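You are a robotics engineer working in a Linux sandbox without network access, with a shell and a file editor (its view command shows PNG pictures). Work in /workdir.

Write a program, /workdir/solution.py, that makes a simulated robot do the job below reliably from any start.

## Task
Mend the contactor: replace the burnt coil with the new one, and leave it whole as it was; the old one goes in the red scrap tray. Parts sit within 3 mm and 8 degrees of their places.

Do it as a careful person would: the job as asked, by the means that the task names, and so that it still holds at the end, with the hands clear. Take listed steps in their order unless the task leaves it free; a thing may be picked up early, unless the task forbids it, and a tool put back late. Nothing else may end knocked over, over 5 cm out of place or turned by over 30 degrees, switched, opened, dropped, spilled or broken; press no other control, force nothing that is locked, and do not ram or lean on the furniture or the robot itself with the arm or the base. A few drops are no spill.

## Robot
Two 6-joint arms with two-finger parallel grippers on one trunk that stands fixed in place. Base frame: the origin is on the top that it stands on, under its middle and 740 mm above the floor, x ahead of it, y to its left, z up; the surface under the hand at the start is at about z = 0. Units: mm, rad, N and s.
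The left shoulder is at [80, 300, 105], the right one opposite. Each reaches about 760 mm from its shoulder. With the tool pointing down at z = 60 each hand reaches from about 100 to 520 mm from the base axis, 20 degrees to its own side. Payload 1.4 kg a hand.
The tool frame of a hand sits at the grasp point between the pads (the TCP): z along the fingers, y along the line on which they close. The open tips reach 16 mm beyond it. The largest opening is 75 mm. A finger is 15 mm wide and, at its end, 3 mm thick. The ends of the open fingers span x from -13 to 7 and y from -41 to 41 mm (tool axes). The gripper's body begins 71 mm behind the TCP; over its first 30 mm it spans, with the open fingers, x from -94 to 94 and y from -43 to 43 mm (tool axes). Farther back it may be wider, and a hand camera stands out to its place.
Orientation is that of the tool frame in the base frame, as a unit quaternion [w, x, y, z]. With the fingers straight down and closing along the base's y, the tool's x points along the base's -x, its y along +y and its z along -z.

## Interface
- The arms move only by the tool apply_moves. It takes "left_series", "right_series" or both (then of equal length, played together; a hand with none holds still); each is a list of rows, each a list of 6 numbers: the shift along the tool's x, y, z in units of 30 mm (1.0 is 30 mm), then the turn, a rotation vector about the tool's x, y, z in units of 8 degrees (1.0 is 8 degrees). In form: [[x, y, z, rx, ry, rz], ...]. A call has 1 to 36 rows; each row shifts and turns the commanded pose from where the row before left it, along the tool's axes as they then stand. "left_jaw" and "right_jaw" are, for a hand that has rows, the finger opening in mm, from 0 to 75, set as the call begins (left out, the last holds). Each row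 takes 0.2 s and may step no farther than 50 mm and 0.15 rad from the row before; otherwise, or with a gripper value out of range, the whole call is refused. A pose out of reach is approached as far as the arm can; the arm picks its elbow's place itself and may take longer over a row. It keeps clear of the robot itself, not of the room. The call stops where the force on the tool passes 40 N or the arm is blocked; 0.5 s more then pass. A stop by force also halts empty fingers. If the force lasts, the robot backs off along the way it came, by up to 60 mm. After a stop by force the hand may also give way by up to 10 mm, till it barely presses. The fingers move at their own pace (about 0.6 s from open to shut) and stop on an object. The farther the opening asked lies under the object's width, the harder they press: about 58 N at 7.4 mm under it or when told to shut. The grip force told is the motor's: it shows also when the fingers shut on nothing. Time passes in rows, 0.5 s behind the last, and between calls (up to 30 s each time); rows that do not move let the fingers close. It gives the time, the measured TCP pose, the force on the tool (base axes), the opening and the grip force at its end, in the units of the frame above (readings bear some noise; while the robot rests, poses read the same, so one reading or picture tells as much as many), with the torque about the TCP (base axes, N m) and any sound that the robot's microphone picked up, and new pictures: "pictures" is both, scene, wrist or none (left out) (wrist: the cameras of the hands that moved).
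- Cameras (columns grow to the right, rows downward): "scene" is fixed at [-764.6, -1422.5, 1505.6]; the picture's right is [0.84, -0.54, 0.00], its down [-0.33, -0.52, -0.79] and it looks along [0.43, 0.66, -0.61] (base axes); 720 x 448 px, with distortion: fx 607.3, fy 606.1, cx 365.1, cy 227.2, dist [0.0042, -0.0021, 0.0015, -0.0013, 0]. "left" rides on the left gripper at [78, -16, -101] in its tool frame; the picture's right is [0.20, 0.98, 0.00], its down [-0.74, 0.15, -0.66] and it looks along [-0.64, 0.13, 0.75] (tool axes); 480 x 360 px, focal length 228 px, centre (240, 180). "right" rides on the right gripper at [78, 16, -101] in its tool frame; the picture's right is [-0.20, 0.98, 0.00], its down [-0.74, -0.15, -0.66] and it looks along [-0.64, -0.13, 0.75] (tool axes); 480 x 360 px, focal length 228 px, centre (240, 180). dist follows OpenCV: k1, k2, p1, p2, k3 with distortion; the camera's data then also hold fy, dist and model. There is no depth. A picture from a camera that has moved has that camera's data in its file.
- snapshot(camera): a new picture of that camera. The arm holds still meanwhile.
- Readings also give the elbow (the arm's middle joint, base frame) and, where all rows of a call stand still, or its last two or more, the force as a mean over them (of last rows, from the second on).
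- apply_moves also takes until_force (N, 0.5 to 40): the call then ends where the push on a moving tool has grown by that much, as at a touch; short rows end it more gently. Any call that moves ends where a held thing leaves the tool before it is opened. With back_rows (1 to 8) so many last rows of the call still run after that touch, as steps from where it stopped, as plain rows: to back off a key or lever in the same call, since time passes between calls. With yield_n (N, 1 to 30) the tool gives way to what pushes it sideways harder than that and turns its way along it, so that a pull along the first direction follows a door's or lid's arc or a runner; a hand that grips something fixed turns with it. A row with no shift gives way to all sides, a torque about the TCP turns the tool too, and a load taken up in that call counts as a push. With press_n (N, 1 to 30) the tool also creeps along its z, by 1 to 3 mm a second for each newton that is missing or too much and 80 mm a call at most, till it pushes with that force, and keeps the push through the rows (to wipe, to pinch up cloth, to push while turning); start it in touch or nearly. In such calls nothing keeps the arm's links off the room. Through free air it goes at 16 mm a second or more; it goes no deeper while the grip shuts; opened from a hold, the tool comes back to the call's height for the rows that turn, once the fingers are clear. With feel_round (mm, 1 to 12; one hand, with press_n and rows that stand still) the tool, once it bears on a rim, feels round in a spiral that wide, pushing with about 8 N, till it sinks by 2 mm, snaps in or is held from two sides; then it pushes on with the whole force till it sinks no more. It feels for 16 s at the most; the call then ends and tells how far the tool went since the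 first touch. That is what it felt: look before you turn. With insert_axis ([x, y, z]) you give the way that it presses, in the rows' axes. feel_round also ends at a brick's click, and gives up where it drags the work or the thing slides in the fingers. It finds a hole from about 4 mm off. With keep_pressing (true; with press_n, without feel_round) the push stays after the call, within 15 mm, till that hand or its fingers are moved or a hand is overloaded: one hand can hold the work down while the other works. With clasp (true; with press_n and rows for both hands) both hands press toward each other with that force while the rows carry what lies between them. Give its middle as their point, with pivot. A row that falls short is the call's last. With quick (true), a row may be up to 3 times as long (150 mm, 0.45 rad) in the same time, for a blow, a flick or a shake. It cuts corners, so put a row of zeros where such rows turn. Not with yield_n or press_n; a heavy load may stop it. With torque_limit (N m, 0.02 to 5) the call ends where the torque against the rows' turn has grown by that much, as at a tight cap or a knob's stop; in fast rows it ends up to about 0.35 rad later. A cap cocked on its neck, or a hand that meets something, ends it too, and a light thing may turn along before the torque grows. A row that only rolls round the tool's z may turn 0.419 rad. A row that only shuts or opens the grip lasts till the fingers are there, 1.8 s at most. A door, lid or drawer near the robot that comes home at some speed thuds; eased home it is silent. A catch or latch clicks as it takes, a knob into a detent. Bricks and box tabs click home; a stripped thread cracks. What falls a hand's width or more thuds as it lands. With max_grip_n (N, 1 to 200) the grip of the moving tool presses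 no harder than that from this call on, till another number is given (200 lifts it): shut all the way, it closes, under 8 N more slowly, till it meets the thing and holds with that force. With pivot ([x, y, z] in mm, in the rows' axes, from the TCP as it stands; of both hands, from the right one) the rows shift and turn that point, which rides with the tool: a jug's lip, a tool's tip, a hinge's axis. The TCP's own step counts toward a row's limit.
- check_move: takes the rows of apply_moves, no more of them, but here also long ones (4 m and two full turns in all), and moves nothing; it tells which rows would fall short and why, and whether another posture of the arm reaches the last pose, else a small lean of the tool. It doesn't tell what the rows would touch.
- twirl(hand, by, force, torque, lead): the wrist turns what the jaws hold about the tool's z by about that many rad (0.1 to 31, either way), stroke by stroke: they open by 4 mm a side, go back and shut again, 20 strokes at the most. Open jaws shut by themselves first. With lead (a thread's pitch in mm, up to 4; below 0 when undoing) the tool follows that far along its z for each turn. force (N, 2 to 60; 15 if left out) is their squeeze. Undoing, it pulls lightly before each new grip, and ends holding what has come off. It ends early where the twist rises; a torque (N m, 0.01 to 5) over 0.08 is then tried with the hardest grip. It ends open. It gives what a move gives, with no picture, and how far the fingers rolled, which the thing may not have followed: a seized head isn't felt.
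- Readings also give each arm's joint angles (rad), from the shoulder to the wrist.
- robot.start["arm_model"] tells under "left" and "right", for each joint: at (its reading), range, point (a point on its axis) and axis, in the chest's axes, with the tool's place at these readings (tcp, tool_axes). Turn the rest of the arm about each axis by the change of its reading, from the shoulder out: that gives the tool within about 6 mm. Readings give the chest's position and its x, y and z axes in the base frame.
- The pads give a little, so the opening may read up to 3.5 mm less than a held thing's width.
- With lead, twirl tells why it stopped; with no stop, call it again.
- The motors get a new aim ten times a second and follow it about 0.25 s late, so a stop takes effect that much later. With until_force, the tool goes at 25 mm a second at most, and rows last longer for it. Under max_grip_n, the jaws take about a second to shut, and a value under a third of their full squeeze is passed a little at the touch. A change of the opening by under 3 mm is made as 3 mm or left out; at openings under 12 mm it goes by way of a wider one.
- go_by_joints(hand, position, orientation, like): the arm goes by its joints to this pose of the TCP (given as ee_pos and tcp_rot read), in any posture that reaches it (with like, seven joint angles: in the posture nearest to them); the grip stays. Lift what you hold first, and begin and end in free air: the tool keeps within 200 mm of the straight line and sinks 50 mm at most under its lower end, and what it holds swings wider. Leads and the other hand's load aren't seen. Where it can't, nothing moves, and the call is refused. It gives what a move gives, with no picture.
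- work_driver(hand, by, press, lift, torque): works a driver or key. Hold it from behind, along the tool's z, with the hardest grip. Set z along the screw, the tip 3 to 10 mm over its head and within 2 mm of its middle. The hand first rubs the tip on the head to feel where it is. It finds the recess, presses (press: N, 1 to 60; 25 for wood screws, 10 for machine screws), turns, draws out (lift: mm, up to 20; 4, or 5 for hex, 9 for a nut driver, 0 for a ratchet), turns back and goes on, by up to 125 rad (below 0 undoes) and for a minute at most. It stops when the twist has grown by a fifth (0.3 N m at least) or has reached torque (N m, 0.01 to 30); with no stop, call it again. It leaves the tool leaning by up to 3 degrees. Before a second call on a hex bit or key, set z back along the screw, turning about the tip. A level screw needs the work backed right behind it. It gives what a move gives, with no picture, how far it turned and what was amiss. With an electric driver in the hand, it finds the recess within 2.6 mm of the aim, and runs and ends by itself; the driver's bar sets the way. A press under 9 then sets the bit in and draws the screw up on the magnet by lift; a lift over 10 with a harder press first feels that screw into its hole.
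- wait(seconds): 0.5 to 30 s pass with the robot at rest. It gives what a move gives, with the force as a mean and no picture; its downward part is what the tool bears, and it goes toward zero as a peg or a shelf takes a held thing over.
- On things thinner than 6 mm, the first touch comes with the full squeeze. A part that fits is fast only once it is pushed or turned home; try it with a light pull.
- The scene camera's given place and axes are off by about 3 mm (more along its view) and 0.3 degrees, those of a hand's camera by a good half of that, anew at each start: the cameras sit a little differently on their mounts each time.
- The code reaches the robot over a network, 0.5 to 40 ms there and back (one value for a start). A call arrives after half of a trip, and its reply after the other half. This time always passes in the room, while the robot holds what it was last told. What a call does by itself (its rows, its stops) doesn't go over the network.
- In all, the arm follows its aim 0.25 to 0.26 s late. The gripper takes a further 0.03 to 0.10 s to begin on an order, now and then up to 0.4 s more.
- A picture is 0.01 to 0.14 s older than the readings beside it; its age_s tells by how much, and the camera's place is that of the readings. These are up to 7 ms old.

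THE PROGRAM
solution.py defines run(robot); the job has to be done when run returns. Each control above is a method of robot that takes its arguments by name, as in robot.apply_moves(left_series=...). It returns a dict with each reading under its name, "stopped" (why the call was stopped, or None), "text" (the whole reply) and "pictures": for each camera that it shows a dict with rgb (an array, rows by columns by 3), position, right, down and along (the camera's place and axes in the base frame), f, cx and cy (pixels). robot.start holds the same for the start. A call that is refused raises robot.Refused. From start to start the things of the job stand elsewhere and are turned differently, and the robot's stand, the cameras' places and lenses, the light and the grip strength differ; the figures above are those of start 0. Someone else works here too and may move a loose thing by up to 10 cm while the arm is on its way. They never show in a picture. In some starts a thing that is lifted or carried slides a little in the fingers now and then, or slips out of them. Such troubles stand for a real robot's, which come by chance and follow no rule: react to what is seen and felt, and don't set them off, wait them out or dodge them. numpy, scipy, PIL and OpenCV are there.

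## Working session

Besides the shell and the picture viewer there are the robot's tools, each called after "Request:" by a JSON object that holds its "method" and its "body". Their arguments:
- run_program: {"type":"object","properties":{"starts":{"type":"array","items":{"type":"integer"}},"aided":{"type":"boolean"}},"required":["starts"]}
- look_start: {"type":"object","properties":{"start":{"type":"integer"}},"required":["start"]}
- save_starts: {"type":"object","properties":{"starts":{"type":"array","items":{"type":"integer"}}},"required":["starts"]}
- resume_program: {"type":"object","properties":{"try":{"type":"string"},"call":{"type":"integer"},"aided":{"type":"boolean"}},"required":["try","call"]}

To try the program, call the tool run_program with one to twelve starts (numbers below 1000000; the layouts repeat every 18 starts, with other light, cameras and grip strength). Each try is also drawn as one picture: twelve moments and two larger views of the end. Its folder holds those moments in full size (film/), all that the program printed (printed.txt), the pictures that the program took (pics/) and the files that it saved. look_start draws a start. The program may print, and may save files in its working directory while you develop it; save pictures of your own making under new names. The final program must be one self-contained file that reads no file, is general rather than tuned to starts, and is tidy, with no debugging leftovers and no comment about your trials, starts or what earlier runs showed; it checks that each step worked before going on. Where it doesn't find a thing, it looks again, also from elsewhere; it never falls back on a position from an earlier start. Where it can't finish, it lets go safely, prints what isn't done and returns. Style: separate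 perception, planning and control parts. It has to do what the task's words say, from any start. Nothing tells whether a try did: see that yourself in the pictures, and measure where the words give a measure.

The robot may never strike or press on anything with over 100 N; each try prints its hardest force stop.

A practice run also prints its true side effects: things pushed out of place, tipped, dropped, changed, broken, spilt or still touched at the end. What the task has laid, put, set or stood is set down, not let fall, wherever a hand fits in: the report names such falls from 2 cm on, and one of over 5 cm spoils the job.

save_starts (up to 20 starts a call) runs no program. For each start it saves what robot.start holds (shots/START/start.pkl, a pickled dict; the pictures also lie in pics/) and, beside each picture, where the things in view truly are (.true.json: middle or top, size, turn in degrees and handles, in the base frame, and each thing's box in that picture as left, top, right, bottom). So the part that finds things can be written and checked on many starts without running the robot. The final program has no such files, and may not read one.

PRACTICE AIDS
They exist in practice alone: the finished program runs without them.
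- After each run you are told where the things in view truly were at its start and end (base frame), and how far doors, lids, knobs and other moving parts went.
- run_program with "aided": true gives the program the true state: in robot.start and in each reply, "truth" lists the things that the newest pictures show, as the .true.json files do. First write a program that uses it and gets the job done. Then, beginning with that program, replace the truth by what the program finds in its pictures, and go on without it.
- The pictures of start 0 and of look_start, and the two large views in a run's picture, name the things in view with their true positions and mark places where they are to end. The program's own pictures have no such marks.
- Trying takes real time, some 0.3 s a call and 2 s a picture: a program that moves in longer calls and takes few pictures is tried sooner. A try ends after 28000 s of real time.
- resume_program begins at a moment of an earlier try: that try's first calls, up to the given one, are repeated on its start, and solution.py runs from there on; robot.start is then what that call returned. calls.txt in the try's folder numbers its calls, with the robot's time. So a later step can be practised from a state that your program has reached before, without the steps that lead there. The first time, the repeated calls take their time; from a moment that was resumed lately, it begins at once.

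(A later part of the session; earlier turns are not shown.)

```bash
cd /workdir; sed -n 470,889p src/2_perception.py
```

```text
            score = self._rate(matches[0].pose[None])[0]
        return [Sighting(score, match) for match in matches]

    def _lookalikes(self, frame):
        """Poses that may be mistaken for one: turned half round or, if it may lie, rolled over."""
        if not self.terrain:
            return [levelled(near) for near in self._shaken(frame @ turns((0, 180)), 5, 1)]
        shape, centre = self.shape, apply(frame, self.shape.centre)
        rolled = np.array([twisted(frame, np.r_[roll * frame[:3, 0], 0, 0, 0], centre)
                           for roll in np.radians((0, 90, 180, 270))])
        level, flatly = max(0, shape.levels(frame)[0]), copy(self)
        flat, flatly.terrain = [shape.settled(near, level) for near in rolled], None
        bred = [flatly.breed(strewn(centre, shape.size / 2.5, stance[None]), 2)
                for stance in raised(shape.distinct_stances, level * (level < 12))]
        return np.concatenate([self._shaken(rolled, 4, .7), flat, *bred])

    def locate(self, seeds, hints=(), known=None):
        """The best sighting. Hints are poses that are tried as they are, and so is the known pose,
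        whose side up, place and heading get the benefit of the doubt."""
        def merit(sighting):
            frame = sighting.match.pose
            if known is None or not lie_alike(known, frame):
                return sighting.merit
            return sighting.merit + .4 + .5 * in_place(known, frame, 13)

        frames = np.array([*self.breed(seeds, 14 if self.terrain else 7), *hints,
                           *([] if known is None else [known])])
        found = [Sighting(-9, Match(np.eye(4), 0, None, 0))]
        for score, frame in zip(self._rate(frames), frames):
            found += self._sightings(score, frame) if score > -.5 else []
        best = max(found, key=merit)
        for frame in self._lookalikes(best.match.pose) if best.merit > 0 else ():
            found += self._sightings(best.score, frame)
        return max(found, key=merit)


def recognise(view, shape, guess, doubt, others):
    """Fit a standing model from a guess. Unless that is sure, search all round for a better fit."""
    centre, wide = apply(guess, shape.centre), doubt + scatter(.02, 8)
    best = track(view, shape, guess, doubt, others, 2)
    blur = np.sqrt(np.trace(doubt[3:, 3:])) * view.scale_at(centre)
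    if best.quality > .7 and blur < 5:
        return best

    def merit(match):
        twist = twist_between(guess, match.pose, centre)
        near, far = (twist @ np.linalg.solve(spread, twist) for spread in (doubt, wide))
        return (match.quality - .4) * match.support - min(near, 8) - far

    seeds = strewn(centre, 45, yaw=heading(guess), swing=.1)
    for start in [guess, *Search([view], shape, others).breed(seeds, 4)]:
        best = max(best, fit(view, shape, start, wide, others, (10, 7, 4, 2.5, 1.5)), key=merit)
    for _ in range(4):
        last = best
        for shift in np.r_[5 * np.eye(3), -5 * np.eye(3), [(12, 0, 0), (-12, 0, 0)]]:
            best = max(best, fit(view, shape, last.pose @ upright(*shift), wide, others), key=merit)
        if best.quality < last.quality + .02:
            break
    return best


def slid_poses(view, shape, tool, held):
    """Poses into which a part may have slid from its pose in a tool's frame: straight down, or
    anyhow between the pads, if the picture has edges where its own would then be."""
    down = apply(inv(tool), backed(tool, -1)[:3, 3])
    straight = [tool @ pose(rot([0, turn, 0]), slide * down) @ held
                for turn, slide in product((-.3, -.15, 0, .15, .3), range(0, 28, 3))]
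    turn, x, z = lattice((-20, -24, -6), (20, 24, 36), 2).T
    anyhow = tool @ pose(rot(np.outer(turn, (0, .02, 0))), np.c_[x, 0 * x, z]) @ held
    halfway = tool @ upright(z=15) @ held
    points, normals, weights = (values[::3] for values in edge_points(view, shape, halfway, ())[:3])
    pixels = view.project(apply(anyhow @ inv(halfway), points))[0]
    return [*straight, *anyhow[(view.edginess(pixels, normals) @ weights).argsort()[-20:]]]


def borne_out(view, shape, frame, matches):
    """Those matches that lie near a pose, or whose colours fit better than they do there."""
    frames = np.array([frame, *(match.pose for match in matches)])
    rates = ColourMatcher(view, shape, (), ()).rate(frames)[0]
    middles = apply(frames, shape.centre[None])[:, 0]
    likely = (rates > rates[0] + .08) | (np.linalg.norm(middles - middles[0], axis=1) < 12)
    return list(compress(matches, likely[1:]))


def right_way_up(name, frame, views, others):
    """A part's pose, turned over if its streaks say so in the last view that shows their place."""
    shape, (on_top, places, least) = SHAPES[name], STREAKS[name]
    for view in views[::-1]:
        sight = apply(inv(frame), view.eye) - shape.centre
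        top_shows, near = sight[2] > 0, np.linalg.norm(sight) < min(340, 1.8 * abs(sight[2]))
        points = apply(frame, np.array([
            (x + aside, y, shape.high[2] * top_shows)
            for aside, x, y in product((-3, 0, 3), places, range(-6, 7))]))
        if near and view.sees(points, others).all():
            light = tone(view.colours(view.project(points[None])[0]))[..., 0]
            darker = (.5, -1, .5) @ light.reshape(3, len(places), -1).mean(2)
            streaked = darker.clip(0).mean() > least
            wrong = streaked != (top_shows == on_top)
            return frame @ twisted(np.eye(4), np.r_[np.pi * wrong, [0] * 5], shape.centre)
    return frame


class Calibration:
    """A Kalman filter for the contactor's place and the errors of the joints and cameras.

    The contactor is fixed to the bench, so each picture of it tells where that camera is."""

    CONTACTOR = slice(0, 3)
    CAMERA = {'scene': slice(3, 9), 'left': slice(9, 15), 'right': slice(15, 21)}
    ARM = {'left': slice(21, 27), 'right': slice(27, 33)}

    def __init__(self):
        mount, arm = [.004] * 3 + [1.5] * 3, [.022, .012, .016, .025, .03, .045]
        spreads = [.2, 30, 30] + [.006] * 3 + [4] * 3 + 2 * mount + 2 * arm
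        self.state, self.covariance = np.zeros(33), np.diag(np.square(spreads))

    @property
    def contactor(self):
        yaw, x, y = self.state[self.CONTACTOR]
        return upright(x, y, 0, yaw)

    def put_contactor(self, frame):
        self.state[self.CONTACTOR] = heading(frame), *frame[:2, 3]

    def joint_errors(self, side):
        return self.state[self.ARM[side]]

    def loosen(self, side, travel):
        """Play and sag change the joints' errors, the more the farther they have turned."""
        index = np.r_[self.ARM[side]]
        self.covariance[index, index] += (.001 + .003 * np.minimum(travel / .1, 1)) ** 2

    def camera(self, name, nominal, arm=None):
        """A camera's true pose, and the twist about the origin that each unknown gives it."""
        effect, frame = np.zeros((6, 33)), nominal
        if arm is not None:
            tool, points, axes = arm
            effect[:, self.ARM[name]] = np.c_[axes, np.cross(points, axes)].T
            frame = tool @ nominal
        effect[:, self.CAMERA[name]] = about(-frame[:3, 3]) @ np.kron(np.eye(2), frame[:3, :3])
        return frame @ twisted(np.eye(4), self.state[self.CAMERA[name]], np.zeros(3)), effect

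    def seeming(self, effect, centre):
        """The twist about a centre by which each unknown seems to move the contactor."""
        jacobian = -about(centre) @ effect
        jacobian[2:5, self.CONTACTOR] += np.eye(3)
        return jacobian

    def update(self, jacobian, twist, match):
        """Take in that the contactor was seen off its place. Tells whether that is believable."""
        noise = inv(match.information + inv(scatter(1, 300))) * 1.3 / match.quality ** 3
        noise += scatter(.0008, .12)
        expected = jacobian @ self.covariance @ jacobian.T + noise
        if twist @ np.linalg.solve(expected, twist) > 300 * match.quality ** 3 + match.support / 20:
            return False
        gain = self.covariance @ jacobian.T @ inv(expected)
        self.state += gain @ twist
        self.covariance -= gain @ expected @ gain.T
        return True


class World:
    """What is where, as far as the pictures have shown.

    A part is seated in the contactor, loose at a known pose, lost since some pose, or in a hand."""

    def __init__(self):
        self.calibration = Calibration()
        self.contactor_found = False
        self.seated = ('burnt coil', *MENDED[1:])
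        self.loose, self.lost = {}, {}
        self.tumbled = set()   # parts that may be any way up, as they were lost sight of
        self.shunned = []      # places on the bench that turned out not to be free

    def seat(self, name):
        return raised(self.calibration.contactor, PARTS[name].seat)

    def pose(self, name):
        return self.seat(name) if name in self.seated else self.loose[name]

    def forget(self, name):
        self.seated = tuple(part for part in self.seated if part != name)
        self.loose.pop(name, None)
        self.lost.pop(name, None)

    def lose(self, name, last):
        self.forget(name)
        self.lost[name] = last
        self.tumbled |= {name} & set(PARTS)

    def put(self, name, frame):
        """Note a loose thing's pose. A part is alike turned half round: the nearer way counts."""
        last = self.loose.get(name, self.lost.get(name, frame))
        self.forget(name)
        self.loose[name] = max(frame @ turns((0, 180) if name in PARTS else (0,)),
                               key=lambda way: np.sum(way[:3, :3] * last[:3, :3]))

    def contactor(self, but=None):
        seated = tuple(part for part in self.seated if part != but)
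        return Body(contactor_shape(seated), self.calibration.contactor, .8)

    def body(self, name):
        if name == 'contactor':
            return self.contactor()
        return Body(SHAPES[name], self.loose[name], SCENERY.get(name, 2))

    def bodies(self, *but):
        """All known things, but for the named ones."""
        bodies = [self.body(name) for name in self.loose if name not in but]
        if self.contactor_found and 'contactor' not in but:
            bodies.append(self.contactor(*set(but) & set(self.seated)))
        return bodies

    def holders(self):
        """The known things that a part may be in or on."""
        return ['contactor'] + ['scrap tray'] * ('scrap tray' in self.loose)

    def place_of(self, name, frame=None):
        """What a part is in, over or against: the 'contactor', the 'scrap tray' or the 'bench'."""
        points = apply(self.pose(name) if frame is None else frame,
                       lattice(SHAPES[name].low, SHAPES[name].high, 15))
        for place in self.holders():
            shape, frame, _ = self.body(place)
            if (np.abs(apply(inv(frame), points)[:, :2]) < shape.high[:2] + 3).all(1).any():
                return place
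        return 'bench'

    def astray(self, name):
        """Whether a loose part lies anyhow, rather than standing upright on the bare bench."""
        return name in PARTS and name in self.loose and (
            slant(self.loose[name]) > .12 or self.loose[name][2, 3] > 12
            or self.place_of(name) != 'bench')

    def over_seat(self, name):
        """Whether a part is upright in its seat, or right over it."""
        local = inv(self.seat(name)) @ self.pose(name)
        return abs(local[0, 0]) > .99 and local[2, 2] > .99 and np.abs(local[:2, 3]).max() < 4

    def in_tray(self, name):
        if name not in self.loose or 'scrap tray' not in self.loose:
            return False
        local = inv(self.loose['scrap tray']) @ self.loose[name]
        return bool((np.abs(apply(local, SHAPES[name].centre)) < (62, 47, 34)).all())


class Eyes:
    """Takes pictures and keeps the world up to date with them."""

    def __init__(self, robot, world, hands):
        self.robot, self.world, self.hands = robot, world, hands
        self.calibration = world.calibration
        self.witnesses = {}   # for a part that has fallen, the last views of it where it lies now

    def picture(self, name):
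        return self.robot.snapshot(camera=name)['pictures'][name]

    def view(self, name, picture=None):
        """A camera's view, its pose corrected by the contactor wherever that shows."""
        picture = picture or self.picture(name)
        view, effect = self._view(name, picture)
        if self.world.contactor_found and self._calibrate(view, effect):
            view, _ = self._view(name, picture)
            view.anchored = True
        return view

    def _view(self, name, picture):
        own = self.hands.get(name)
        if own is None:
            camera, effect = self.calibration.camera(name, reported_camera(picture))
        else:
            camera, effect = self.calibration.camera(name, own.mount, own.arm.chain(own.joints))
        blockers = [Body(MAST), Body(FEET, slack=-3)]
        for hand in self.hands.values():
            blockers += hand.bodies(2)[1:] if hand is own else hand.bodies(4)
        view = View(picture, camera, blockers, effect @ self.calibration.covariance @ effect.T)
        return view, effect

    def _calibrate(self, view, effect):
        body, others = self.world.contactor(), self.world.bodies('contactor')
        centre = apply(body.pose, body.shape.centre)
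        jacobian = self.calibration.seeming(effect, centre)
        doubt = jacobian @ self.calibration.covariance @ jacobian.T + scatter(.003, .7)
        match = recognise(view, body.shape, body.pose, 2 * doubt, others)
        return (match.quality > .48 and match.support > 50 and self.calibration.update(
            jacobian, twist_between(body.pose, match.pose, centre), match))

    # ---- finding things. Each method tells whether the thing shows, and notes where it is.

    def find_contactor(self, views):
        search = Search(views, self.world.contactor().shape, self.world.bodies())
        score, match = search.locate(strewn((270, 0), 380, swing=np.pi / 2))
        if score > .4 and match.quality > .45:
            self.calibration.put_contactor(match.pose)
            self.world.contactor_found = True
        return self.world.contactor_found

    def find_leaflet(self, views):
        score, match = Search(views, SHAPES['leaflet'], ()).locate(strewn((480, 0), 330, swing=1.1))
        if score > .5 and match.quality > .4:
            self.world.loose['leaflet'] = match.pose
        return 'leaflet' in self.world.loose

    def _accept(self, name, sighting, least):
        if sighting.merit > least and sighting.match.quality > .3:
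            self.world.put(name, sighting.match.pose)
            return True
        return False

    def find_standing(self, name, views, middle, *radii, least=2.4):
        """Look within some distances of a point for a thing that stands on the bench."""
        search = Search(views, SHAPES[name], self.world.bodies(name))
        known = self.world.loose.get(name)
        found = [search.locate(strewn(middle, radius), known=known) for radius in radii]
        return self._accept(name, max(found, key=lambda sighting: sighting.merit), least)

    def _search_anyhow(self, name, views):
        scenery = [self.world.body(thing) for thing in SCENERY if thing in self.world.loose]
        ground = [body._replace(slack=0) for body in self.world.bodies(name, *SCENERY)]
        return Search(views, SHAPES[name], scenery, ground)

    def _is_carton(self, name, views, sighting):
        """Whether what looks like a pale part is rather the carton of spare coils."""
        if name not in ('cover', 'armature') or 'carton' in self.world.loose or sighting.merit < 2:
            return False
        seeds = strewn(apply(sighting.match.pose, SHAPES[name].centre), 70)
        rival = self._search_anyhow('carton', views).locate(seeds)
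        return self._accept('carton', rival, max(4.5, sighting.merit + .5))

    def find_fallen(self, name, views, middle, radius, least=3.4):
        """Look round a point for a part that may lie any way up, also on or in other things."""
        world, hints = self.world, []
        if np.linalg.norm((world.seat(name)[:3, 3] - middle)[:2]) < radius + 10:
            hints = [raised(world.seat(name), height) for height in (0, 7, 14, 25)]
        seeds = strewn(middle, radius, SHAPES[name].distinct_stances)
        sighting = self._search_anyhow(name, views).locate(seeds, hints, world.loose.get(name))
        if name in world.lost and self._is_carton(name, views, sighting):
            return self.find_fallen(name, views, middle, radius, least)
        if not self._accept(name, sighting, least):
            return False
        self.witnesses[name] = views[-2:]
        if name in STREAKS:
            world.put(name, right_way_up(name, world.loose[name], views, world.bodies(name)))
        return True

    def find_moved(self, views, point, radius):
        """Look again for the things that stood within some distance of a point."""
        for name, frame in list(self.world.loose.items()):
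            near = np.linalg.norm((frame[:3, 3] - point)[:2]) < radius
            if near and name not in SCENERY and not self.world.astray(name):
                self.find_standing(name, views, frame[:3, 3], 40, 130, least=3.7)

    def find_again(self, name, view):
        """Look for a loose thing where it was, and as far round as it may have been moved.

        The tray is too large to show whole in a hand's view, so the scene camera helps."""
        middle = apply(self.world.loose[name], SHAPES[name].centre)
        if name not in self.world.tumbled and not self.world.astray(name):
            views = [view] if name in PARTS else [self.view('scene'), view]
            return self.find_standing(name, views, middle, 25, 160, least=3)
        earlier = self.witnesses.pop(name, [])
        return (earlier and self.find_fallen(name, [*earlier, view], middle, 20)
                or self.find_fallen(name, [view], middle, 20, 2.8))

    # ---- close looks

    def refine(self, name, view):
        """Correct the pose of a part that has just been seen. Tells whether it is still there."""
        known = self.world.loose[name]
        turn = .04 if self.world.astray(name) else (.006, .006, .04)
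        doubt = scatter(turn, 2.5) + view.doubt_at(known[:3, 3]) / 4
        match = track(view, SHAPES[name], known, doubt, self.world.bodies(name))
        if match.quality > .35 and match.support > 50:
            self.world.put(name, match.pose)
        return match.quality > .15 or match.support < 80

    def sits(self, name, view):
        """Whether a part shows in its seat. A picture tells least along the line of sight."""
        seat, shape = self.world.seat(name), SHAPES[name]
        match = track(view, shape, seat, scatter(.03, 2), self.world.bodies(name))
        centre = apply(seat, shape.centre)
        turn, shift = np.split(twist_between(seat, match.pose, centre), 2)
        sight = (centre - view.eye) / np.linalg.norm(centre - view.eye)
        return (match.quality > .3 and np.linalg.norm(turn) < .1
                and np.linalg.norm(shift - .5 * (shift @ sight) * sight) < 3.3)

    def stem_is_missing(self, view):
        """Whether a view into the seated cover's window misses the carrier's orange stem."""
        window = apply(self.world.seat('cover'), lattice((-10, -10, 88), (10, 10, 88), 1))
        _, red, blue = (tone(view.colours(view.project(window[None])[0])) - view.lighting()).T
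        sight = view.eye - window.mean(0)
        return (sight[2] > .42 * np.linalg.norm(sight) and view.sees(window, ()).all()
                and (red - blue > .45).mean() < .05)

    def measure_held(self, hand, view):
        """Update where the held part is in the fingers. Tells whether it shows there."""
        shape, tool, others = SHAPES[hand.load], hand.pose, self.world.bodies()
        firm = scatter((.008, .012, .008), (1.2, 1.2, 1), tool[:3, :3])
        loose = scatter((.012, .05, .012), (2.5, 1.5, 2.5), tool[:3, :3])
        view.blockers = [body for body in view.blockers if body.shape is not shape]
        match = track(view, shape, tool @ hand.gripped_at, firm, others, 4)
        slides = [track(view, shape, hand.held_pose, loose, others)]
        if slides[0].quality < .5:
            slides += borne_out(view, shape, match.pose, [
                fit(view, shape, frame, loose, others)
                for frame in slid_poses(view, shape, tool, hand.load_pose)])
        slid = max(slides, key=lambda m: m.quality)
        if slid.quality > max(match.quality + .1, .28):
            match, hand.gripped_at = slid, inv(tool) @ slid.pose
        if match.quality > .28:
            hand.load_pose = inv(tool) @ match.pose
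        view.blockers.append(Body(shape, hand.held_pose, 3))
        return match.quality > .28

    def bare(self, view, name, frame):
        """Whether the bench is bare where a part is to stand and round it, as far as that shows."""
        shape = SHAPES[name]
        points = apply(frame, lattice(shape.low - 15, shape.high + 15, 7)) * (1, 1, 0)
        pixels = view.project(points[view.sees(points, self.world.bodies())])[0]
        column, row = pixels.round().astype(int).T
        return (view.odds[BENCH, row, column] < -1.8).sum() < .12 * len(pixels) + 20
```

```bash
cd /workdir; cat src/3_planning.py
```

```text
# =============================================================================
# Planning
# =============================================================================

# pose: that of the tool in the part's frame; width: that of the part between the fingers.
Grip = namedtuple('Grip', 'cost pose width')
# target: the pose in which the part is to be left; place: what it is then in or on.
Plan = namedtuple('Plan', 'cost hand grip target place')


def ranked(options):
    """The possible ones of some grips or plans, cheapest first."""
    return sorted((option for option in options if option.cost < np.inf), key=lambda o: o.cost)


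# ---- keeping clear

def gaps(points, bodies, exact=False):
    """For each point, a lower bound on its distance from the nearest of some bodies."""
    points = np.asarray(points, np.float32)
    least = np.full(points.shape[:-1], np.inf, np.float32)
    for body in bodies:
        local = apply(inv(body.pose).astype(np.float32), points.reshape(-1, 3)).T
        for planes in body.shape.planes if exact else body.shape.bulk:
            gap = (planes[:, :3] @ local + planes[:, 3:]).max(0) - body.slack
            least = np.minimum(least, gap.reshape(least.shape))
    return least


@lru_cache
def hand_outline(opening, fine=False):
    """Balls (x, y, z, radius in the tool frame) that outline a hand."""
    points = [np.unique(gripper_shape(opening).corners, axis=0),
              lattice((-90, -46, -64), (8, 46, -64), 12 if fine else 33)]
    if fine:
        z, far, *faces = np.transpose(FINGER[::-1])
        points.append([(x, side * (opening / 2 + np.interp(level, z, y)), level)
                       for level, y, side in product(range(16, -60, -4), faces, (-1, 1))
                       for x in np.linspace(np.interp(level, z, far), 7, 6)])
    balls = [(80, 0, -105, 30), (40, 0, -112, 20), (-44, 0, -120, 42), (-44, 0, -170, 45)]
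    return np.r_[np.pad(np.vstack(points), ((0, 0), (0, 1))), balls]


def clearance(arm, joints, outline, bodies):
    """How far the hand and the forearm stay from some bodies, and from the bench."""
    tool, points, _ = arm.chain(joints)
    share = np.linspace(0, 1, 5)[:, None]
    forearm = points[..., 2:3, :] * (1 - share) + points[..., 3:4, :] * share
    centres = np.concatenate([apply(tool, outline[:, :3]), forearm], -2)
    radii = np.r_[outline[:, 3], [45] * 5]
    return (gaps(centres, bodies) - radii).min(-1), (centres[..., 2] - radii).min(-1)


def between(knots, count):
    """Evenly spaced postures on the straight pieces between knots (the second last axis)."""
    share = np.arange(1, count + 1)[:, None] / count
    pieces = knots[..., :-1, None, :] * (1 - share) + knots[..., 1:, None, :] * share
    return np.concatenate([knots[..., :1, :], pieces.reshape(knots.shape[:-2] + (-1, 6))], -2)


def detours(arm, start, goal):
    """Pairs of postures to pass through: over the straight way, at various heights."""
    line = between(np.array([start, goal]), 4)
    tools = arm.tool(line)
    low, high = sorted(tools[[0, -1], 2, 3])
    levels = np.array([low + 25, high, high + 20, high + 50])
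    joints, room = arm.solve(np.array([[raised(tool, level - tool[2, 3]) for level in levels]
                                       for tool in tools]))
    stops = [(i, joints[i, j]) for i, j in np.argwhere(room > .02)]
    return np.array([line[[1, 3]]] + [(a, b) for (i, a), (j, b) in product(stops, stops) if i < j])


def route(arm, start, goal, outline, bodies, cruise, laden):
    """A path of postures that keeps clear of some bodies, and at a cruising height over the bench.

    A load is carried no higher than need be."""
    def cheapest(vias):
        ends = np.ones((len(vias), 1, 1))
        paths = between(np.concatenate([ends * start, vias, ends * goal], 1), 12)
        clear, height = clearance(arm, paths, outline, bodies)
        steps = (np.linalg.norm(np.diff(arm.tool(paths)[..., :3, 3], axis=1), axis=2)
                 + 60 * np.linalg.norm(np.diff(paths, axis=1), axis=2))
        toll = (1 + (np.maximum(0, 32 - clear) / 9) ** 2
                + (np.maximum(0, cruise - height) / 12) ** 2 + laden * (height / 70) ** 2)
        best = (steps * np.maximum(toll[:, 1:], toll[:, :-1])).sum(1).argmin()
        return vias[best], paths[best], clear[best], height[best], np.cumsum(np.r_[0, steps[best]])

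    vias, random = detours(arm, start, goal), np.random.default_rng(0)
    for spread in (.3, .25, .2, .15, .1, .07, .05, .03):
        best, path, clear, height, way = cheapest(vias)
        clear = np.minimum(clear, height)
        wanted = np.minimum(clear[0] + way / 5, clear[-1] + (way[-1] - way) / 5).clip(max=24)
        too_high = laden and height.max() > height[[0, -1]].max() + 35
        if (clear >= wanted - 2).all() and not too_high:
            break
        shaken = best + spread * random.normal(size=(60, 2, 6)) * (1, 1, 1, 1, .5, 1)
        vias = np.r_[best[None], shaken.clip(*(arm.limits + (.06, -.06)).T)]
    if clear.min() < min(6, clear[0] - 4, clear[-1] - 4):
        raise Trouble('there is no clear way for the arm')
    return path


# ---- grips

def jaw_gap(width):
    """The opening with which the fingers go round something of that width."""
    return int(min(75, width + 18))


# For each axis of a part, the turn that makes fingers which close along y close along that axis.
ACROSS = {'x': rot([0, 0, np.pi / 2]), 'y': np.eye(3), 'z': rot([np.pi / 2, 0, 0])}


def usual_grips(name, for_contactor):
    """Grips from above on an upright part. A coil on the bench may be held either way."""
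    part = PARTS[name]
    faces = part.faces[:2 if 'coil' in name and not for_contactor else 1]
    best = 5 if name == 'cover' else 15   # the tilt from which the camera sees past the part
    return [Grip(abs(tilt - best) / 12, pose(ACROSS[axis], (0, 0, part.grip))
                 @ pointing_down(0, *np.radians([way, tilt])), width)
            for (axis, width, _), way, tilt in product(faces, (0, 180), range(0, 41, 5))]


@lru_cache
def pinches(name):
    """Grips on a part from all round and of all depths. The more of the pads bears, the better."""
    shape, grips = SHAPES[name], []
    part, pad = [Body(shape, slack=0)], lattice((-28, 0, -13), (7, 0, 16), 2)
    pad = pad[pad[:, 0] > np.interp(pad[:, 2], *np.transpose(FINGER[::-1])[:2])]
    tries = np.array([pointing_down(0, *np.radians([way, tilt])) @ upright(-2, 0, depth - 16)
                      for way, tilt in product((0, 180), range(0, 360, 6))
                      for depth in range(-18, 19, 3)])
    for axis, width, middle in PARTS[name].faces:
        tools, outline = pose(ACROSS[axis], middle) @ tries, hand_outline(jaw_gap(width - 12), True)
        areas = np.min([4 * (gaps(apply(tools, pad + (0, y, 0)), part, True) < 0).sum(1)
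                        for y in (1 - width / 2, width / 2 - 1)], 0)
        clear = (gaps(apply(tools, outline[:, :3]), part, True) - outline[:, 3]).min(1)
        masses = apply(inv(tools), shape.mass_centre[None])[:, 0]
        levers = np.linalg.norm(masses - (2, 0, 8), axis=1)
        grips += [Grip(2 + (400 + 10 * lever) / area + 10 / (80 - width), tool, width)
                  for tool, area, lever, free in zip(tools, areas, levers, clear > 2)
                  if free and area > 45]
    return grips


def cramp(name, grip, frame, bodies=()):
    """What it costs if the hand slants much, or has little room on its way down to a part."""
    tool, outline = frame @ grip.pose, hand_outline(jaw_gap(grip.width), True)
    tilt = np.pi - slant(tool)
    if tilt > 1:
        return np.inf
    points, foot = apply(tool, outline[:, :3]), SHAPES[name].levels(frame)[0]
    clear = (points[:, 2] - outline[:, 3]).min() - foot * (foot < 6)
    if bodies and clear > 2:
        way = [points, *(apply(backed(tool, back), outline[:, :3]) for back in (6, 14, 25))]
        clear = min(clear, (gaps(way, bodies, True) - outline[:, 3]).min() + 1)
    return 2 * tilt ** 2 + 15 / clear if clear > 2 else np.inf


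def leaned(name, stance, grip):
    """A stance, or a pose that drops gently into it, if that spares the hand much slant."""
    shape, tool = SHAPES[name], stance @ grip.pose
    axis, excess = -np.sign(tool[2, 0]) * tool[:3, 1], np.pi - slant(tool) - .55
    if not .15 < excess < 1.1 or abs(axis[2]) > .2:
        return stance
    return shape.resting(rot(min(excess, .6 * shape.tipping(stance, axis)) * axis) @ stance[:3, :3])


def leaving(name, grip, stance):
    """What it costs to leave a part in a stance from a grip."""
    frame = leaned(name, stance, grip)
    return cramp(name, grip, frame) + 3 * np.linalg.norm(frame[2, :3] - stance[2, :3])


@lru_cache
def righting_grips(name):
    """For each stance of a part, grips that bring it nearer to upright, with all cost to come."""
    grips, stances = pinches(name), SHAPES[name].stances
    taking = np.array([[6 + grip.cost + cramp(name, grip, stance, [Body(SHAPES[name], stance)])
                        for grip in grips] for stance in stances])
    leave = np.array([[leaving(name, grip, stance) for grip in grips] for stance in stances])
    ahead = np.r_[0, [np.inf] * (len(stances) - 1)]
    for _ in range(4):
        totals = taking + (leave + ahead[:, None]).min(0)
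        ahead[1:] = totals[1:].min(1)
    return [ranked(grip._replace(cost=cost) for grip, cost in zip(grips, row)) for row in totals]


def distinct(plans, count):
    """For each hand, the first few of some plans whose grips differ in more than depth."""
    kinds = {}
    for plan in plans:
        turn = tuple((3 * plan.grip.pose[:3, :3]).round().ravel())
        kinds.setdefault(plan.hand, {}).setdefault(turn, plan)
    return [plan for kind in kinds.values() for plan in list(kind.values())[:count]]


def open_height(name, frame, tool):
    """How far over a tool pose its open fingers are well clear of a part."""
    return SHAPES[name].levels(frame)[1] - tool[2, 3] + 42


def likeliest_seat(misses):
    """How far off its seeming place a seat most likely is, given the offsets that missed it.

    The pictures tell least about x, as the camera looks that way."""
    offsets = grid(.5, 12)

    def catches(tries):
        errors = (np.reshape(tries, (-1, 1, 3)) - offsets)[..., :2]
        return .8 * np.exp(-(errors / 1.15) ** 4).prod(2)

    odds = bell(offsets, 0, (1, .6, 1)) + .3 * bell(offsets, 0, (3.5, 1.2, 1))
    return offsets[(catches(offsets) @ (odds * (1 - catches(misses)).prod(0))).argmax()]


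class Planner:
    """Chooses hands, grips, places and ways."""

    def __init__(self, world, hands):
        self.world, self.hands = world, hands
        self.random = np.random.default_rng(0)
        self.whim = 0   # by how much costs are shaken, so that what has failed is not repeated
        self.refused = {side: [] for side in hands}   # tool poses that a hand cannot be taken to

    def _shaken(self, cost):
        return cost + self.whim * self.random.random(np.shape(cost))

    def obstacles(self, hand, *but, resting=False):
        """What a hand has to keep clear of; the other arm is where it is, or at rest."""
        bodies = self.world.bodies(*but) + [Body(MAST, slack=6), Body(FEET, slack=5)]
        for other in self.hands.values():
            if other is not hand:
                bodies += other.bodies(35, self.rest(other) if resting else None)
        return bodies

    # ---- postures and ways

    @staticmethod
    def rest(hand):
        """The posture in which an arm is out of the way."""
        position = hand.arm.foot + (150, 105 * HANDS[hand.side], 185)
        return hand.arm.solve(pointing_down(position, 0, .35))[0]

    @staticmethod
    def lookout(hand, inward):
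        """The posture from which a hand's camera looks over the bench, turned inward."""
        side = HANDS[hand.side]
        position = hand.arm.foot + (170 * np.cos(inward / 4), -side * 170 * np.sin(inward / 4), 185)
        return hand.arm.solve(pointing_down(position, -side * inward, .3))[0]

    def viewpoints(self, point):
        """Hands and postures from which a camera sees a point well: best first, no two alike."""
        found, chosen, point = [], [], np.array([*point[:2], 20])
        spots = list(product((250, 310, 400, 520), (.2, .45, .7, .95), (-1, -.5, 0, .5, 1)))
        for hand in self.hands.values():
            bearing = np.arctan2(*(point - hand.arm.foot)[1::-1])
            bodies, lens = self.obstacles(hand, resting=True), hand.mount[:3, 3]
            for distance, pitch, swing in spots:
                eye = point - distance * pointing_down(point, bearing + swing, pitch)[:3, 2]
                tool = pointing_down(eye, bearing + swing, pitch - .35) @ upright(*-lens)
                joints, room = hand.arm.solve(tool)
                clear, height = clearance(hand.arm, joints, hand_outline(75), bodies)
                if room > .05 and clear > 20 and height > 110:
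                    hidden = gaps(np.linspace(eye, point, 30)[:-4], self.world.bodies()).min() < 0
                    cost = self._shaken(distance / 70 + pitch + 3 * hidden)
                    found.append((cost, hand, joints, eye))
        for _, hand, joints, eye in sorted(found, key=lambda item: item[0]):
            if all(np.linalg.norm(eye - other) > 130 for _, _, other in chosen):
                chosen.append((hand, joints, eye))
        return [(hand, joints) for hand, joints, _ in chosen]

    def route(self, hand, goal, start=None):
        outline = hand_outline(round(hand.opening))
        if hand.load:
            load = apply(hand.load_pose, lattice(SHAPES[hand.load].low, SHAPES[hand.load].high, 35))
            outline = np.r_[outline, np.pad(load, ((0, 0), (0, 1)))]
        cruise = 130 if self.world.lost else 58
        return route(hand.arm, hand.joints if start is None else start, goal, outline,
                     self.obstacles(hand), cruise, bool(hand.load))

    def _depth(self, name, frame, place):
        """How far a part at some pose has to rise to be clear of a place.

        Beside the contactor's stack, it only has to clear the plate and the base."""
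        shape, base, _ = self.world.contactor(name)
        middle = apply(inv(base) @ frame, SHAPES[name].centre)
        stack = shape.high[2] + 15 if (np.abs(middle[:2]) < (60, 39)).all() else 45
        level = {'contactor': stack, 'scrap tray': 65, 'bench': 30}[place]
        return level - SHAPES[name].levels(frame)[0]

    def lift(self, name, frame, place):
        """How high over its pose at a place a part comes and goes."""
        return max(30, self._depth(name, frame, place))

    def escape(self, hand):
        """How far a laden hand has to rise for its load to be clear of what is under it."""
        name, frame = hand.load, hand.held_pose
        return self._depth(name, frame, self.world.place_of(name, frame))

    def hover(self, name, frame, grip, place):
        """How high over its grip on a part the hand comes and goes."""
        return max(self.lift(name, frame, place), open_height(name, frame, frame @ grip.pose))

    def dip(self, name, frame, grip, place):
        """The tool poses on the way down to a grip on a part, and up again."""
        height = self.hover(name, frame, grip, place)
        return [backed(frame @ grip.pose, back) for back in (height, 0, height)]

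    def refuse(self, hand, tool):
        self.refused[hand.side].append(tool)

    # ---- grips and places

    def strain(self, hand, name, grips, frames, place):
        """For each grip and each pose of a part, how awkward it is there; inf where impossible."""
        tools = frames @ np.array([grip.pose for grip in grips])[:, None]
        height = min(self.hover(name, frames[0], grip, place) for grip in grips) + 8
        joints, room = hand.arm.solve(np.array([tools, raised(tools, height)]))
        cost, usable = np.full(tools.shape[:2], np.inf), room.min(0) > .03
        for refused in self.refused[hand.side]:
            usable &= np.abs((tools - refused) * (100, 100, 100, 1)).max((2, 3)) > 12
        if usable.any():
            joints, room = joints[:, usable], room[:, usable].min(0)
            bodies = self.obstacles(hand, name, *{place} & {'contactor'}, resting=True)
            opening = jaw_gap(min(grip.width for grip in grips))
            outline = hand_outline(opening, fine=place == 'scrap tray')
            clear = clearance(hand.arm, joints, outline, bodies)[0].min(0)
            reach = np.linalg.norm(tools[usable, :2, 3] - hand.arm.foot[:2], axis=1)
            cost[usable] = np.where(clear > 2, (
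                10 * np.maximum(0, .25 - room) + np.maximum(0, 30 - clear) ** 2 / 120
                + np.abs(joints[0, :, 5]) / 2 + np.abs(reach - 290) / 100
                + np.maximum(0, 210 - reach) / 20), np.inf)
        return cost

    def options(self, name, grips, frames, place):
        """The hands and grips that can serve one of some poses, as plans, best first."""
        plans = []
        for hand in self.hands.values() if grips else ():
            for grip, costs in zip(grips, self.strain(hand, name, grips, frames, place)):
                cost = self._shaken(grip.cost + costs.min())
                plans.append(Plan(cost, hand, grip, frames[costs.argmin()], place))
        return ranked(plans)

    def targets(self, name, place):
        """The upright poses in which a part may be left at a place, and what each costs."""
        if place == 'bench':
            return self.spots(name)
        if place == 'contactor':
            frames = self.world.seat(name) @ turns((0, 180) if 'coil' in name else (0,))
            return frames, np.zeros(len(frames))
        frames = np.array([upright(x, 0, TRAY_FLOOR) @ turn
                           for x, turn in product((-22, 0, 22), turns(range(0, 360, 30)))])
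        return self.world.pose(place) @ frames, np.abs(frames[:, 0, 3]) / 20

    def spots(self, name):
        """Free poses for a part on the bench round the contactor, and what each costs."""
        middle = self.world.calibration.contactor[:3, 3]
        places = middle + grid(30, 11)
        distance = np.linalg.norm(places - middle, axis=1)
        bodies = self.world.bodies(name) + [Body(MAST, slack=70), Body(FEET, slack=25)]
        free = gaps(places + (0, 0, 5), bodies, True) - np.hypot(*SHAPES[name].high[:2])
        cost = distance / 100 + np.maximum(0, 45 - free) / 15
        for other in set(self.world.loose) & set(PARTS) - {name}:
            apart = np.linalg.norm(places - self.world.loose[other][:3, 3], axis=1)
            cost += np.maximum(0, (170 if other == 'new coil' else 120) - apart) / 10
        if 'leaflet' in self.world.loose:
            ways = np.linspace(middle, places, 9)[3:] + (0, 0, 60)
            cost += np.maximum(0, 70 - gaps(ways, [self.world.body('leaflet')]).min(0)) / 15
        for point in self.world.shunned:
            cost += np.maximum(0, 110 - np.linalg.norm(places - point, axis=1)) / 5
        margin = distance / 13 - 6   # far from the contactor, a hand knows less well where it is
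        keep = np.flatnonzero((free > margin) & (distance < 330) & (places[:, 0] > 60))
        headings = turns(range(0, 360, 30))
        frames = [upright(*place) @ turn for place, turn in product(places[keep], headings)]
        return np.array(frames).reshape(-1, 4, 4), np.repeat(cost[keep], len(headings))

    def setdowns(self, name, pickups, stance, place='bench', onward=()):
        """Plans that follow some pickups by laying the part at a place in a stance.

        If onward plans are given, one of their grips has to be able to take it from there."""
        places, costs = self.targets(name, place)
        plans = []
        if onward and len(places):
            costs = costs + 5 + np.min([
                plan.cost + self.strain(plan.hand, name, [plan.grip], places @ stance, place)[0]
                for plan in distinct(onward, 3)], 0)
        places, costs = places[costs < np.inf], costs[costs < np.inf]
        for pickup in distinct(pickups, 8) if len(places) else ():
            if sum(plan.hand is pickup.hand for plan in ranked(plans)) < 4:
                frames = places @ leaned(name, stance, pickup.grip)
                strain = self.strain(pickup.hand, name, [pickup.grip], frames, place)[0]
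                total = self._shaken(pickup.cost) + self._shaken(costs) + strain
                for _ in range(2):
                    target = frames[total.argmin()]
                    plans.append(pickup._replace(cost=total.min(), target=target, place=place))
                    total[np.linalg.norm(frames[:, :3, 3] - target[:3, 3], axis=1) < 70] = np.inf
        return ranked(plans)

    def deliveries(self, name, place):
        """Plans that take an upright part to a place, or on the bench to where that is easier."""
        source, plans, onward = self.world.place_of(name), [], ()
        pickups = self.options(name, usual_grips(name, source == 'contactor'),
                               self.world.pose(name)[None], source)
        if place != 'bench':
            frames, costs = self.targets(name, place)
            grips = usual_grips(name, place == 'contactor')
            for pickup in pickups:
                if pickup.grip.width in [grip.width for grip in grips]:
                    total = costs + self.strain(pickup.hand, name, [pickup.grip], frames, place)[0]
                    plans.append(pickup._replace(cost=pickup.cost + total.min(),
                                                 target=frames[total.argmin()], place=place))
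            onward = self.options(name, grips, frames, place)[:1]
            if not onward or min([plan.cost for plan in plans], default=np.inf) < 13:
                return ranked(plans)
        return ranked(plans + self.setdowns(name, pickups, np.eye(4), onward=onward))

    def rightings(self, name, pickups, place):
        """Plans that follow some pickups by standing the part upright on the bench, or a step
        nearer to that. In the scrap tray it may lie any way up."""
        branches, plans = [], []
        for lying, (stance, grips) in enumerate(zip(SHAPES[name].stances, righting_grips(name))):
            usable = ranked(plan._replace(cost=plan.cost + leaving(name, plan.grip, stance))
                            for plan in pickups)
            if usable and (not lying or place == 'scrap tray'):
                branches.append((usable[0].cost, usable, stance, place, ()))
            elif usable and grips:
                onward = [Plan(grip.cost, hand, grip, None, place)
                          for grip, hand in product(grips, self.hands.values())]
                branches.append((usable[0].cost + grips[0].cost, usable, stance, place, onward))
        for bound, *branch in sorted(branches, key=lambda branch: branch[0]):
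            if not plans or bound < plans[0].cost:
                plans = ranked(plans + self.setdowns(name, *branch))
        return plans

    def transfers(self, name, place):
        """Plans for taking a part to the 'bench', 'scrap tray' or 'contactor', or toward it."""
        world, frame = self.world, self.world.pose(name)
        stands = world.over_seat(name) or not world.astray(name)
        plans = self.deliveries(name, place) if stands else []
        if plans or name in world.seated:
            return plans
        near = [body._replace(slack=min(body.slack, 2)) for body in world.bodies(name)
                if gaps([frame[:3, 3]], [body])[0] < 160]
        near.append(Body(SHAPES[name], frame))
        grips = ranked(grip._replace(cost=grip.cost + cramp(name, grip, frame, near))
                       for grip in usual_grips(name, True) + pinches(name))
        pickups = self.options(name, grips, frame[None], world.place_of(name))
        return (place == 'scrap tray' and self.rightings(name, pickups, place)
                or self.rightings(name, pickups, 'bench'))

    def unloadings(self, hand):
        """Plans for putting what a hand holds on the bench, or in the tray if it is scrap.

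        At worst the fingertips touch down a little before it does."""
        grips = [Grip(3 * back, inv(hand.load_pose) @ upright(z=-back), hand.load_width)
                 for back in (0, 6, 12)]
        pickups = [Plan(grip.cost, hand, grip, None, None) for grip in grips]
        scrap = hand.load == 'burnt coil' and 'scrap tray' in self.world.loose
        return [plan for place in ['scrap tray'] * scrap + ['bench']
                for plan in self.rightings(hand.load, pickups, place)[:6]]
```

```bash
cd /workdir; cat src/4_control.py; cat dev/trayck.py; cat dev/state.py
```

```text
# =============================================================================
# Control
# =============================================================================

class Hand:
    """One arm and its gripper. Postures and poses are true ones, not the motors' readings."""

    FRICTION = np.radians([.26, .5, .5, .4, .4, .38])   # how far a command has to lead its joint
    LANDING = np.radians(.12)                           # how far off a joint comes to rest
    WEIGHTS = np.array([45, 45, 45, 1, 1, .4])          # what counts in a pose's error
    STIFFNESS = np.array([8, 8, 8, 1, 1, 1]) * 1e4      # of the joints, in N mm a rad

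    def __init__(self, robot, side, calibration):
        self.robot, self.side, self.calibration = robot, side, calibration
        self.arm = Kinematics(robot.start, side)
        self.heard = ''
        self._read(robot.start)
        camera = reported_camera(robot.start['pictures'][side])
        self.mount = inv(self.arm.tool(self.reading)) @ camera
        self.command = self.reading
        self.friction, self.sag = self.FRICTION, np.zeros(6)   # both are learnt from each move
        self.load, self.load_width = None, 0
        self.load_pose = self.gripped_at = None   # in the tool frame: now, and when last held firm

    def _read(self, reply):
        self.reading = np.array(reply[f'{self.side}_joint angles'])[JOINTS]
        self.opening = reply[f'{self.side}_grip_width']
        self.squeeze = reply[f'{self.side}_finger_force']
        self.force = np.array(reply[f'{self.side}_force'])
        self.heard += str(reply.get('heard') or '')

    @property
    def joints(self):
        return self.reading + self.calibration.joint_errors(self.side)

    @property
    def pose(self):
        return self.arm.tool(self.joints)

    @property
    def held_pose(self):
        return self.pose @ self.load_pose

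    @property
    def slipped(self):
        """Whether the part that it took has left the fingers."""
        return self.load is not None and self.opening < self.load_width - 5

    def bodies(self, slack, joints=None):
        """The arm, the gripper and what it holds, as they are or in another posture."""
        joints = self.joints if joints is None else joints
        tool = self.arm.tool(joints)
        bodies = [Body(self.arm.links(joints), slack=slack),
                  Body(gripper_shape(round(self.opening)), tool, slack)]
        if self.load is not None:
            bodies.append(Body(SHAPES[self.load], tool @ self.load_pose, slack + 1))
        return bodies

    # ---- talking to the robot

    def _rows(self, commands):
        tools = self.arm.tool(np.array([self.command, *commands]))
        steps = inv(tools[:-1]) @ tools[1:]
        return np.c_[steps[:, :3, 3] / 30, rotvec(steps[:, :3, :3]) / np.radians(8)].tolist()

    def _paced(self, commands, pace):
        """Commands respaced into rows of at most pace mm, which start and end gently."""
        commands = np.array([self.command, *commands])
        rows = np.array(self._rows(commands[1:]))
        effort = np.maximum(np.linalg.norm(rows[:, :3], axis=1) * 30 / pace,
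                            np.linalg.norm(rows[:, 3:], axis=1) * 1.3)
        marks = np.r_[0, np.cumsum(effort + 1e-9)]
        count = int(marks[-1]) + 3
        speeds = np.minimum(1, np.minimum(np.arange(count), np.arange(count)[::-1]) / 3 + 1 / 3)
        at = np.cumsum(speeds) / speeds.sum() * marks[-1]
        return np.transpose([np.interp(at, marks, joint) for joint in commands.T])

    def _send(self, commands, **options):
        """Play commands, row by row. Tells whether they ran to their end."""
        commands = np.array([*commands, commands[-1]])
        for first in range(0, len(commands), 36):
            batch, before = commands[first:first + 36], self.reading
            series = {f'{self.side}_series': self._rows(batch)}
            try:
                reply = self.robot.apply_moves(**series, **options)
            except self.robot.Refused as refusal:
                raise Trouble(f'a move was refused: {refusal}') from refusal
            self._read(reply)
            self.calibration.loosen(self.side, np.abs(self.reading - before))
            short = 'out of reach' in reply['text']
            self.command = self.reading if reply['stopped'] or short else batch[-1]
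            if self.slipped:
                raise Trouble(f'the {self.load} slipped out of the fingers')
            if short:
                raise Trouble(f'the {self.side} arm cannot go where it should')
            if reply['stopped']:
                return False
        return True

    def can_follow(self, path):
        """Whether the robot finds nothing in the way of its arm along a path."""
        commands = path[np.linspace(0, len(path) - 1, min(len(path), 30)).astype(int)]
        rows = self._rows(commands - self.calibration.joint_errors(self.side))
        reply = self.robot.check_move(**{f'{self.side}_series': rows})
        return 'would fall short' not in reply['text']

    # ---- moving through free air

    def follow(self, path, pace):
        """Follow a path, leading each joint by its friction. Tells whether nothing stopped it."""
        path = np.array([self.reading, *path - self.calibration.joint_errors(self.side)])
        leads = [np.zeros(6)]
        for step in np.diff(path, axis=0):
            leads.append(np.clip(leads[-1] + 5 * step / self.friction, -1, 1))
        commands = path[1:] + self.sag + leads[1:] * self.friction
        if not self._send(self._paced(commands, pace)):
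            return False
        turned = np.abs(self.reading - path[0])
        telling = (np.abs(leads[-1]) > .95) & (turned > .003)
        error = (path[-1] - self.reading).clip(-.01, .01) * telling
        self.sag = self.sag + error * np.where(turned.max() > .15, .55, .3)
        self.friction = np.clip(self.friction + .12 * error * leads[-1],
                                .6 * self.FRICTION, 1.8 * self.FRICTION)
        return True

    def line(self, target):
        """The postures on the straight way to a tool pose."""
        start = self.pose
        twist = twist_between(start, target, start[:3, 3])
        count = int(np.linalg.norm(twist[3:]) / 2 + np.linalg.norm(twist[:3]) / .02) + 1
        path, room = self.arm.solve(np.array(
            [twisted(start, twist * i / count, start[:3, 3]) for i in range(1, count + 1)]))
        if room.min() < 0:
            raise Trouble(f'the {self.side} arm does not reach there')
        return path

    def error(self, target):
        """The weighted twist to a tool pose, about the held part's foot or the grasp point."""
        point = (self.pose if self.load is None else self.held_pose)[:3, 3]
        return twist_between(self.pose, target, point) * self.WEIGHTS, point

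    def miss(self, target):
        return np.linalg.norm(self.error(target)[0])

    def nudge(self, target):
        """Make a small correction with few joints, as each one that moves lands a little off."""
        (error, point), (_, points, axes) = self.error(target), self.arm.chain(self.joints)
        effects = (np.c_[axes, np.cross(axes, point - points)] * self.WEIGHTS).T
        choices = []
        for used in list(product((0, 1), repeat=6))[1:]:
            step = np.linalg.lstsq(effects * used, error, rcond=1e-6)[0]
            left, spread = effects @ step - error, self.LANDING * effects * used
            choices.append((np.sum(left ** 2) + np.sum(spread ** 2), step))
        step = min(choices, key=lambda choice: choice[0])[1]
        step = np.sign(step) * np.maximum(np.abs(step), 1.3 * self.LANDING) * (np.abs(step) > 1e-4)
        self.follow(self.joints + step[None], 6)

    def go(self, target, tolerance=2., pace=14):
        """Go straight to a tool pose, and correct till the readings agree."""
        for _ in range(4):
            if self.miss(target) < tolerance:
                break
            if self.miss(target) < 4:
                self.nudge(target)
            elif not self.follow(self.line(target), pace):
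                raise Trouble(f'the {self.side} hand met something')

    def rise(self, tool, height, stride=200):
        """Draw back from a tool pose as far toward a height as the arm can, stride by stride."""
        start = np.linalg.norm(self.pose[:3, 3] - tool[:3, 3])
        while height > start and self.arm.solve(backed(tool, height))[1] < .02:
            height -= 5
        strides = int(np.ceil(max(0, height - start) / stride))
        for back in np.linspace(start, height, strides + 1)[1:]:
            self.go(backed(tool, back), 3 if stride < 50 else 6, 8 if stride < 50 else 14)

    # ---- moving in touch

    def push(self, *offset):
        """Shift the command, whether or not the hand follows. Gives how far the hand has sunk."""
        height = self.pose[2, 3]
        command, room = self.arm.solve(upright(*offset) @ self.arm.tool(self.command))
        if room < 0:
            raise Trouble(f'the {self.side} arm does not reach there')
        if not self._send(self._paced([command], 6)):
            raise Trouble(f'the {self.side} hand met something hard')
        return height - self.pose[2, 3]

    def press(self, force):
        """Load the joints so that they press straight down on the held part, and do not cock it."""
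        _, points, axes = self.arm.chain(self.joints)
        torques = np.cross(axes, self.held_pose[:3, 3] - points) @ (0, 0, -force)
        self._send(self._paced([self.reading + self.sag + torques / self.STIFFNESS], 8))

    def feel_down(self, target):
        """Go down to a tool pose, in steps too short for the soft arm to press hard on anything.

        Tells whether the way was free."""
        for _ in range(16):
            steps = max(1, int(np.ceil((self.pose[2, 3] - target[2, 3]) / 16)))
            path, habits = np.array_split(self.line(target), steps)[0], (self.sag, self.friction)
            stopped = not self.follow(path, 5)
            lag = self.pose[2, 3] - self.arm.tool(path[-1])[2, 3]
            if stopped or lag > 4 and self.push(0, 0, -5) < 1.5:
                self.sag, self.friction = habits
                return False
            if steps == 1:
                return True
        return False

    def set_down(self, target):
        """Go down to a tool pose, and on till the hand stays behind its command.

        Tells whether it does: what it holds then rests on something."""
        if not self.feel_down(target):
            return True
        lag = 0
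        for _ in range(8):
            lag += 4 - self.push(0, 0, -4)
            if lag >= 5:
                return True
        return False

    def unsnap(self):
        """Pull the held part up harder and harder, giving way to the sides, till it comes off."""
        height, self.heard = self.pose[2, 3], ''
        for _ in range(18):
            self.push(*(self.force[:2] / 2).clip(-2, 2), 4)
            if 'pop' in self.heard or self.pose[2, 3] > height + 10:
                return
            if self.force[2] < -34:
                break
        name = self.load
        self.release()
        raise Trouble(f'the {name} does not come off')

    def snap(self):
        """Press the held part down harder and harder. Tells whether its catches took."""
        for force in range(12, 33, 4):
            self.press(force)
            if 'snap' in self.heard or 'click' in self.heard:
                return True
        return False

    def relax(self):
        """Stop pushing, and stay there."""
        self._send(self._paced([self.reading + self.sag], 6))

    # ---- the fingers

    def set_jaw(self, opening):
        self._send([self.command] * 3, **{f'{self.side}_jaw': float(opening)})

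    def grasp(self, name, frame, grip):
        """Close on a part at a pose, which that centres and squares between the pads."""
        self.set_jaw(grip.width - 10)
        if abs(self.opening - grip.width + 1) > 3.5 or self.squeeze < 8:
            raise Trouble(f'the fingers did not close on the {name}')
        held = inv(self.pose) @ frame
        _, across, _, middle = (held @ grip.pose)[:3].T
        square = np.r_[np.cross(across * np.sign(across[1]), (0, 1, 0)), 0, -middle[1], 0]
        self.load, self.load_width = name, self.opening
        self.load_pose = self.gripped_at = twisted(held, square, middle)

    def release(self):
        """Open the fingers. Gives the pose in which the part was left."""
        self.relax()
        frame, self.load = self.held_pose, None
        self.set_jaw(jaw_gap(self.load_width + 1))
        return frame
import sys,glob,re,pickle,numpy as np,core as c,copy
from core import *
import vw
np.set_printoptions(precision=0,suppress=True,linewidth=200)
for d in sorted(glob.glob('/workdir/runs/'+sys.argv[1])):
    log=open(d+'/log.txt').read()
    for m in re.finditer(r'\[ *(\d+) t[^\n]*> check_tray (\w+)',log):
        n=int(m[1]); f=f'{d}/vw/{n:03d}_{m[2]}.pkl'
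        v,w,hs,truth=vw.load(f); C=pickle.load(open(f,'rb'))['C']
        s=vw.load(d+'/vw/005_scene.pkl')[0]
        if 'red scrap tray' not in truth: continue
        t=truth['red scrap tray']; out=''
        for views in ([v],[s,v]):
            ww=pickle.loads(pickle.dumps(w)); e=Eyes(None,ww,{})
            ok=e.find_standing('scrap tray',views,ww.loose['scrap tray'][:3,3],25,160,least=3)
            T=inv(ww.calibration.contactor)@ww.loose['scrap tray']
            out+=f" | {ok} {apply(T,SHAPES['scrap tray'].centre)-apply(inv(C),np.array(t['centre']))} yaw {(np.degrees(heading(T)+heading(C))-t['yaw'])%180-90:.0f}"
        print(d[-11:],n,out,flush=True)
"""offline job states"""
import sys,pickle,glob,types; sys.path.insert(0,'/workdir/dev')
import numpy as np, core as c
np.set_printoptions(precision=1,suppress=True,linewidth=200)
def job(run,n):
    run=glob.glob('/workdir/runs/'+run)[0]
    world,hands=pickle.load(open(f'{run}/st/{n}.pkl','rb'))
    for k,val in vars(c.World()).items():
        if not hasattr(world,k): setattr(world,k,val)
    j=c.Job.__new__(c.Job); j.robot,j.world,j.hands=None,world,{}
    for k,d in hands.items():
        h=c.Hand.__new__(c.Hand); h.gripped_at=d['load_pose']; vars(h).update(d); j.hands[k]=h
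    j.eyes=c.Eyes(None,world,j.hands); j.planner=c.Planner(world,j.hands)
    return j
def park(j):
    for h in j.hands.values(): h.reading=j.planner.rest(h)-h.calibration.joint_errors(h.side)
def desc(T): return f'{T[:3,3]} up {T[2,:3]} yaw {np.degrees(c.heading(T)):.0f}'
```

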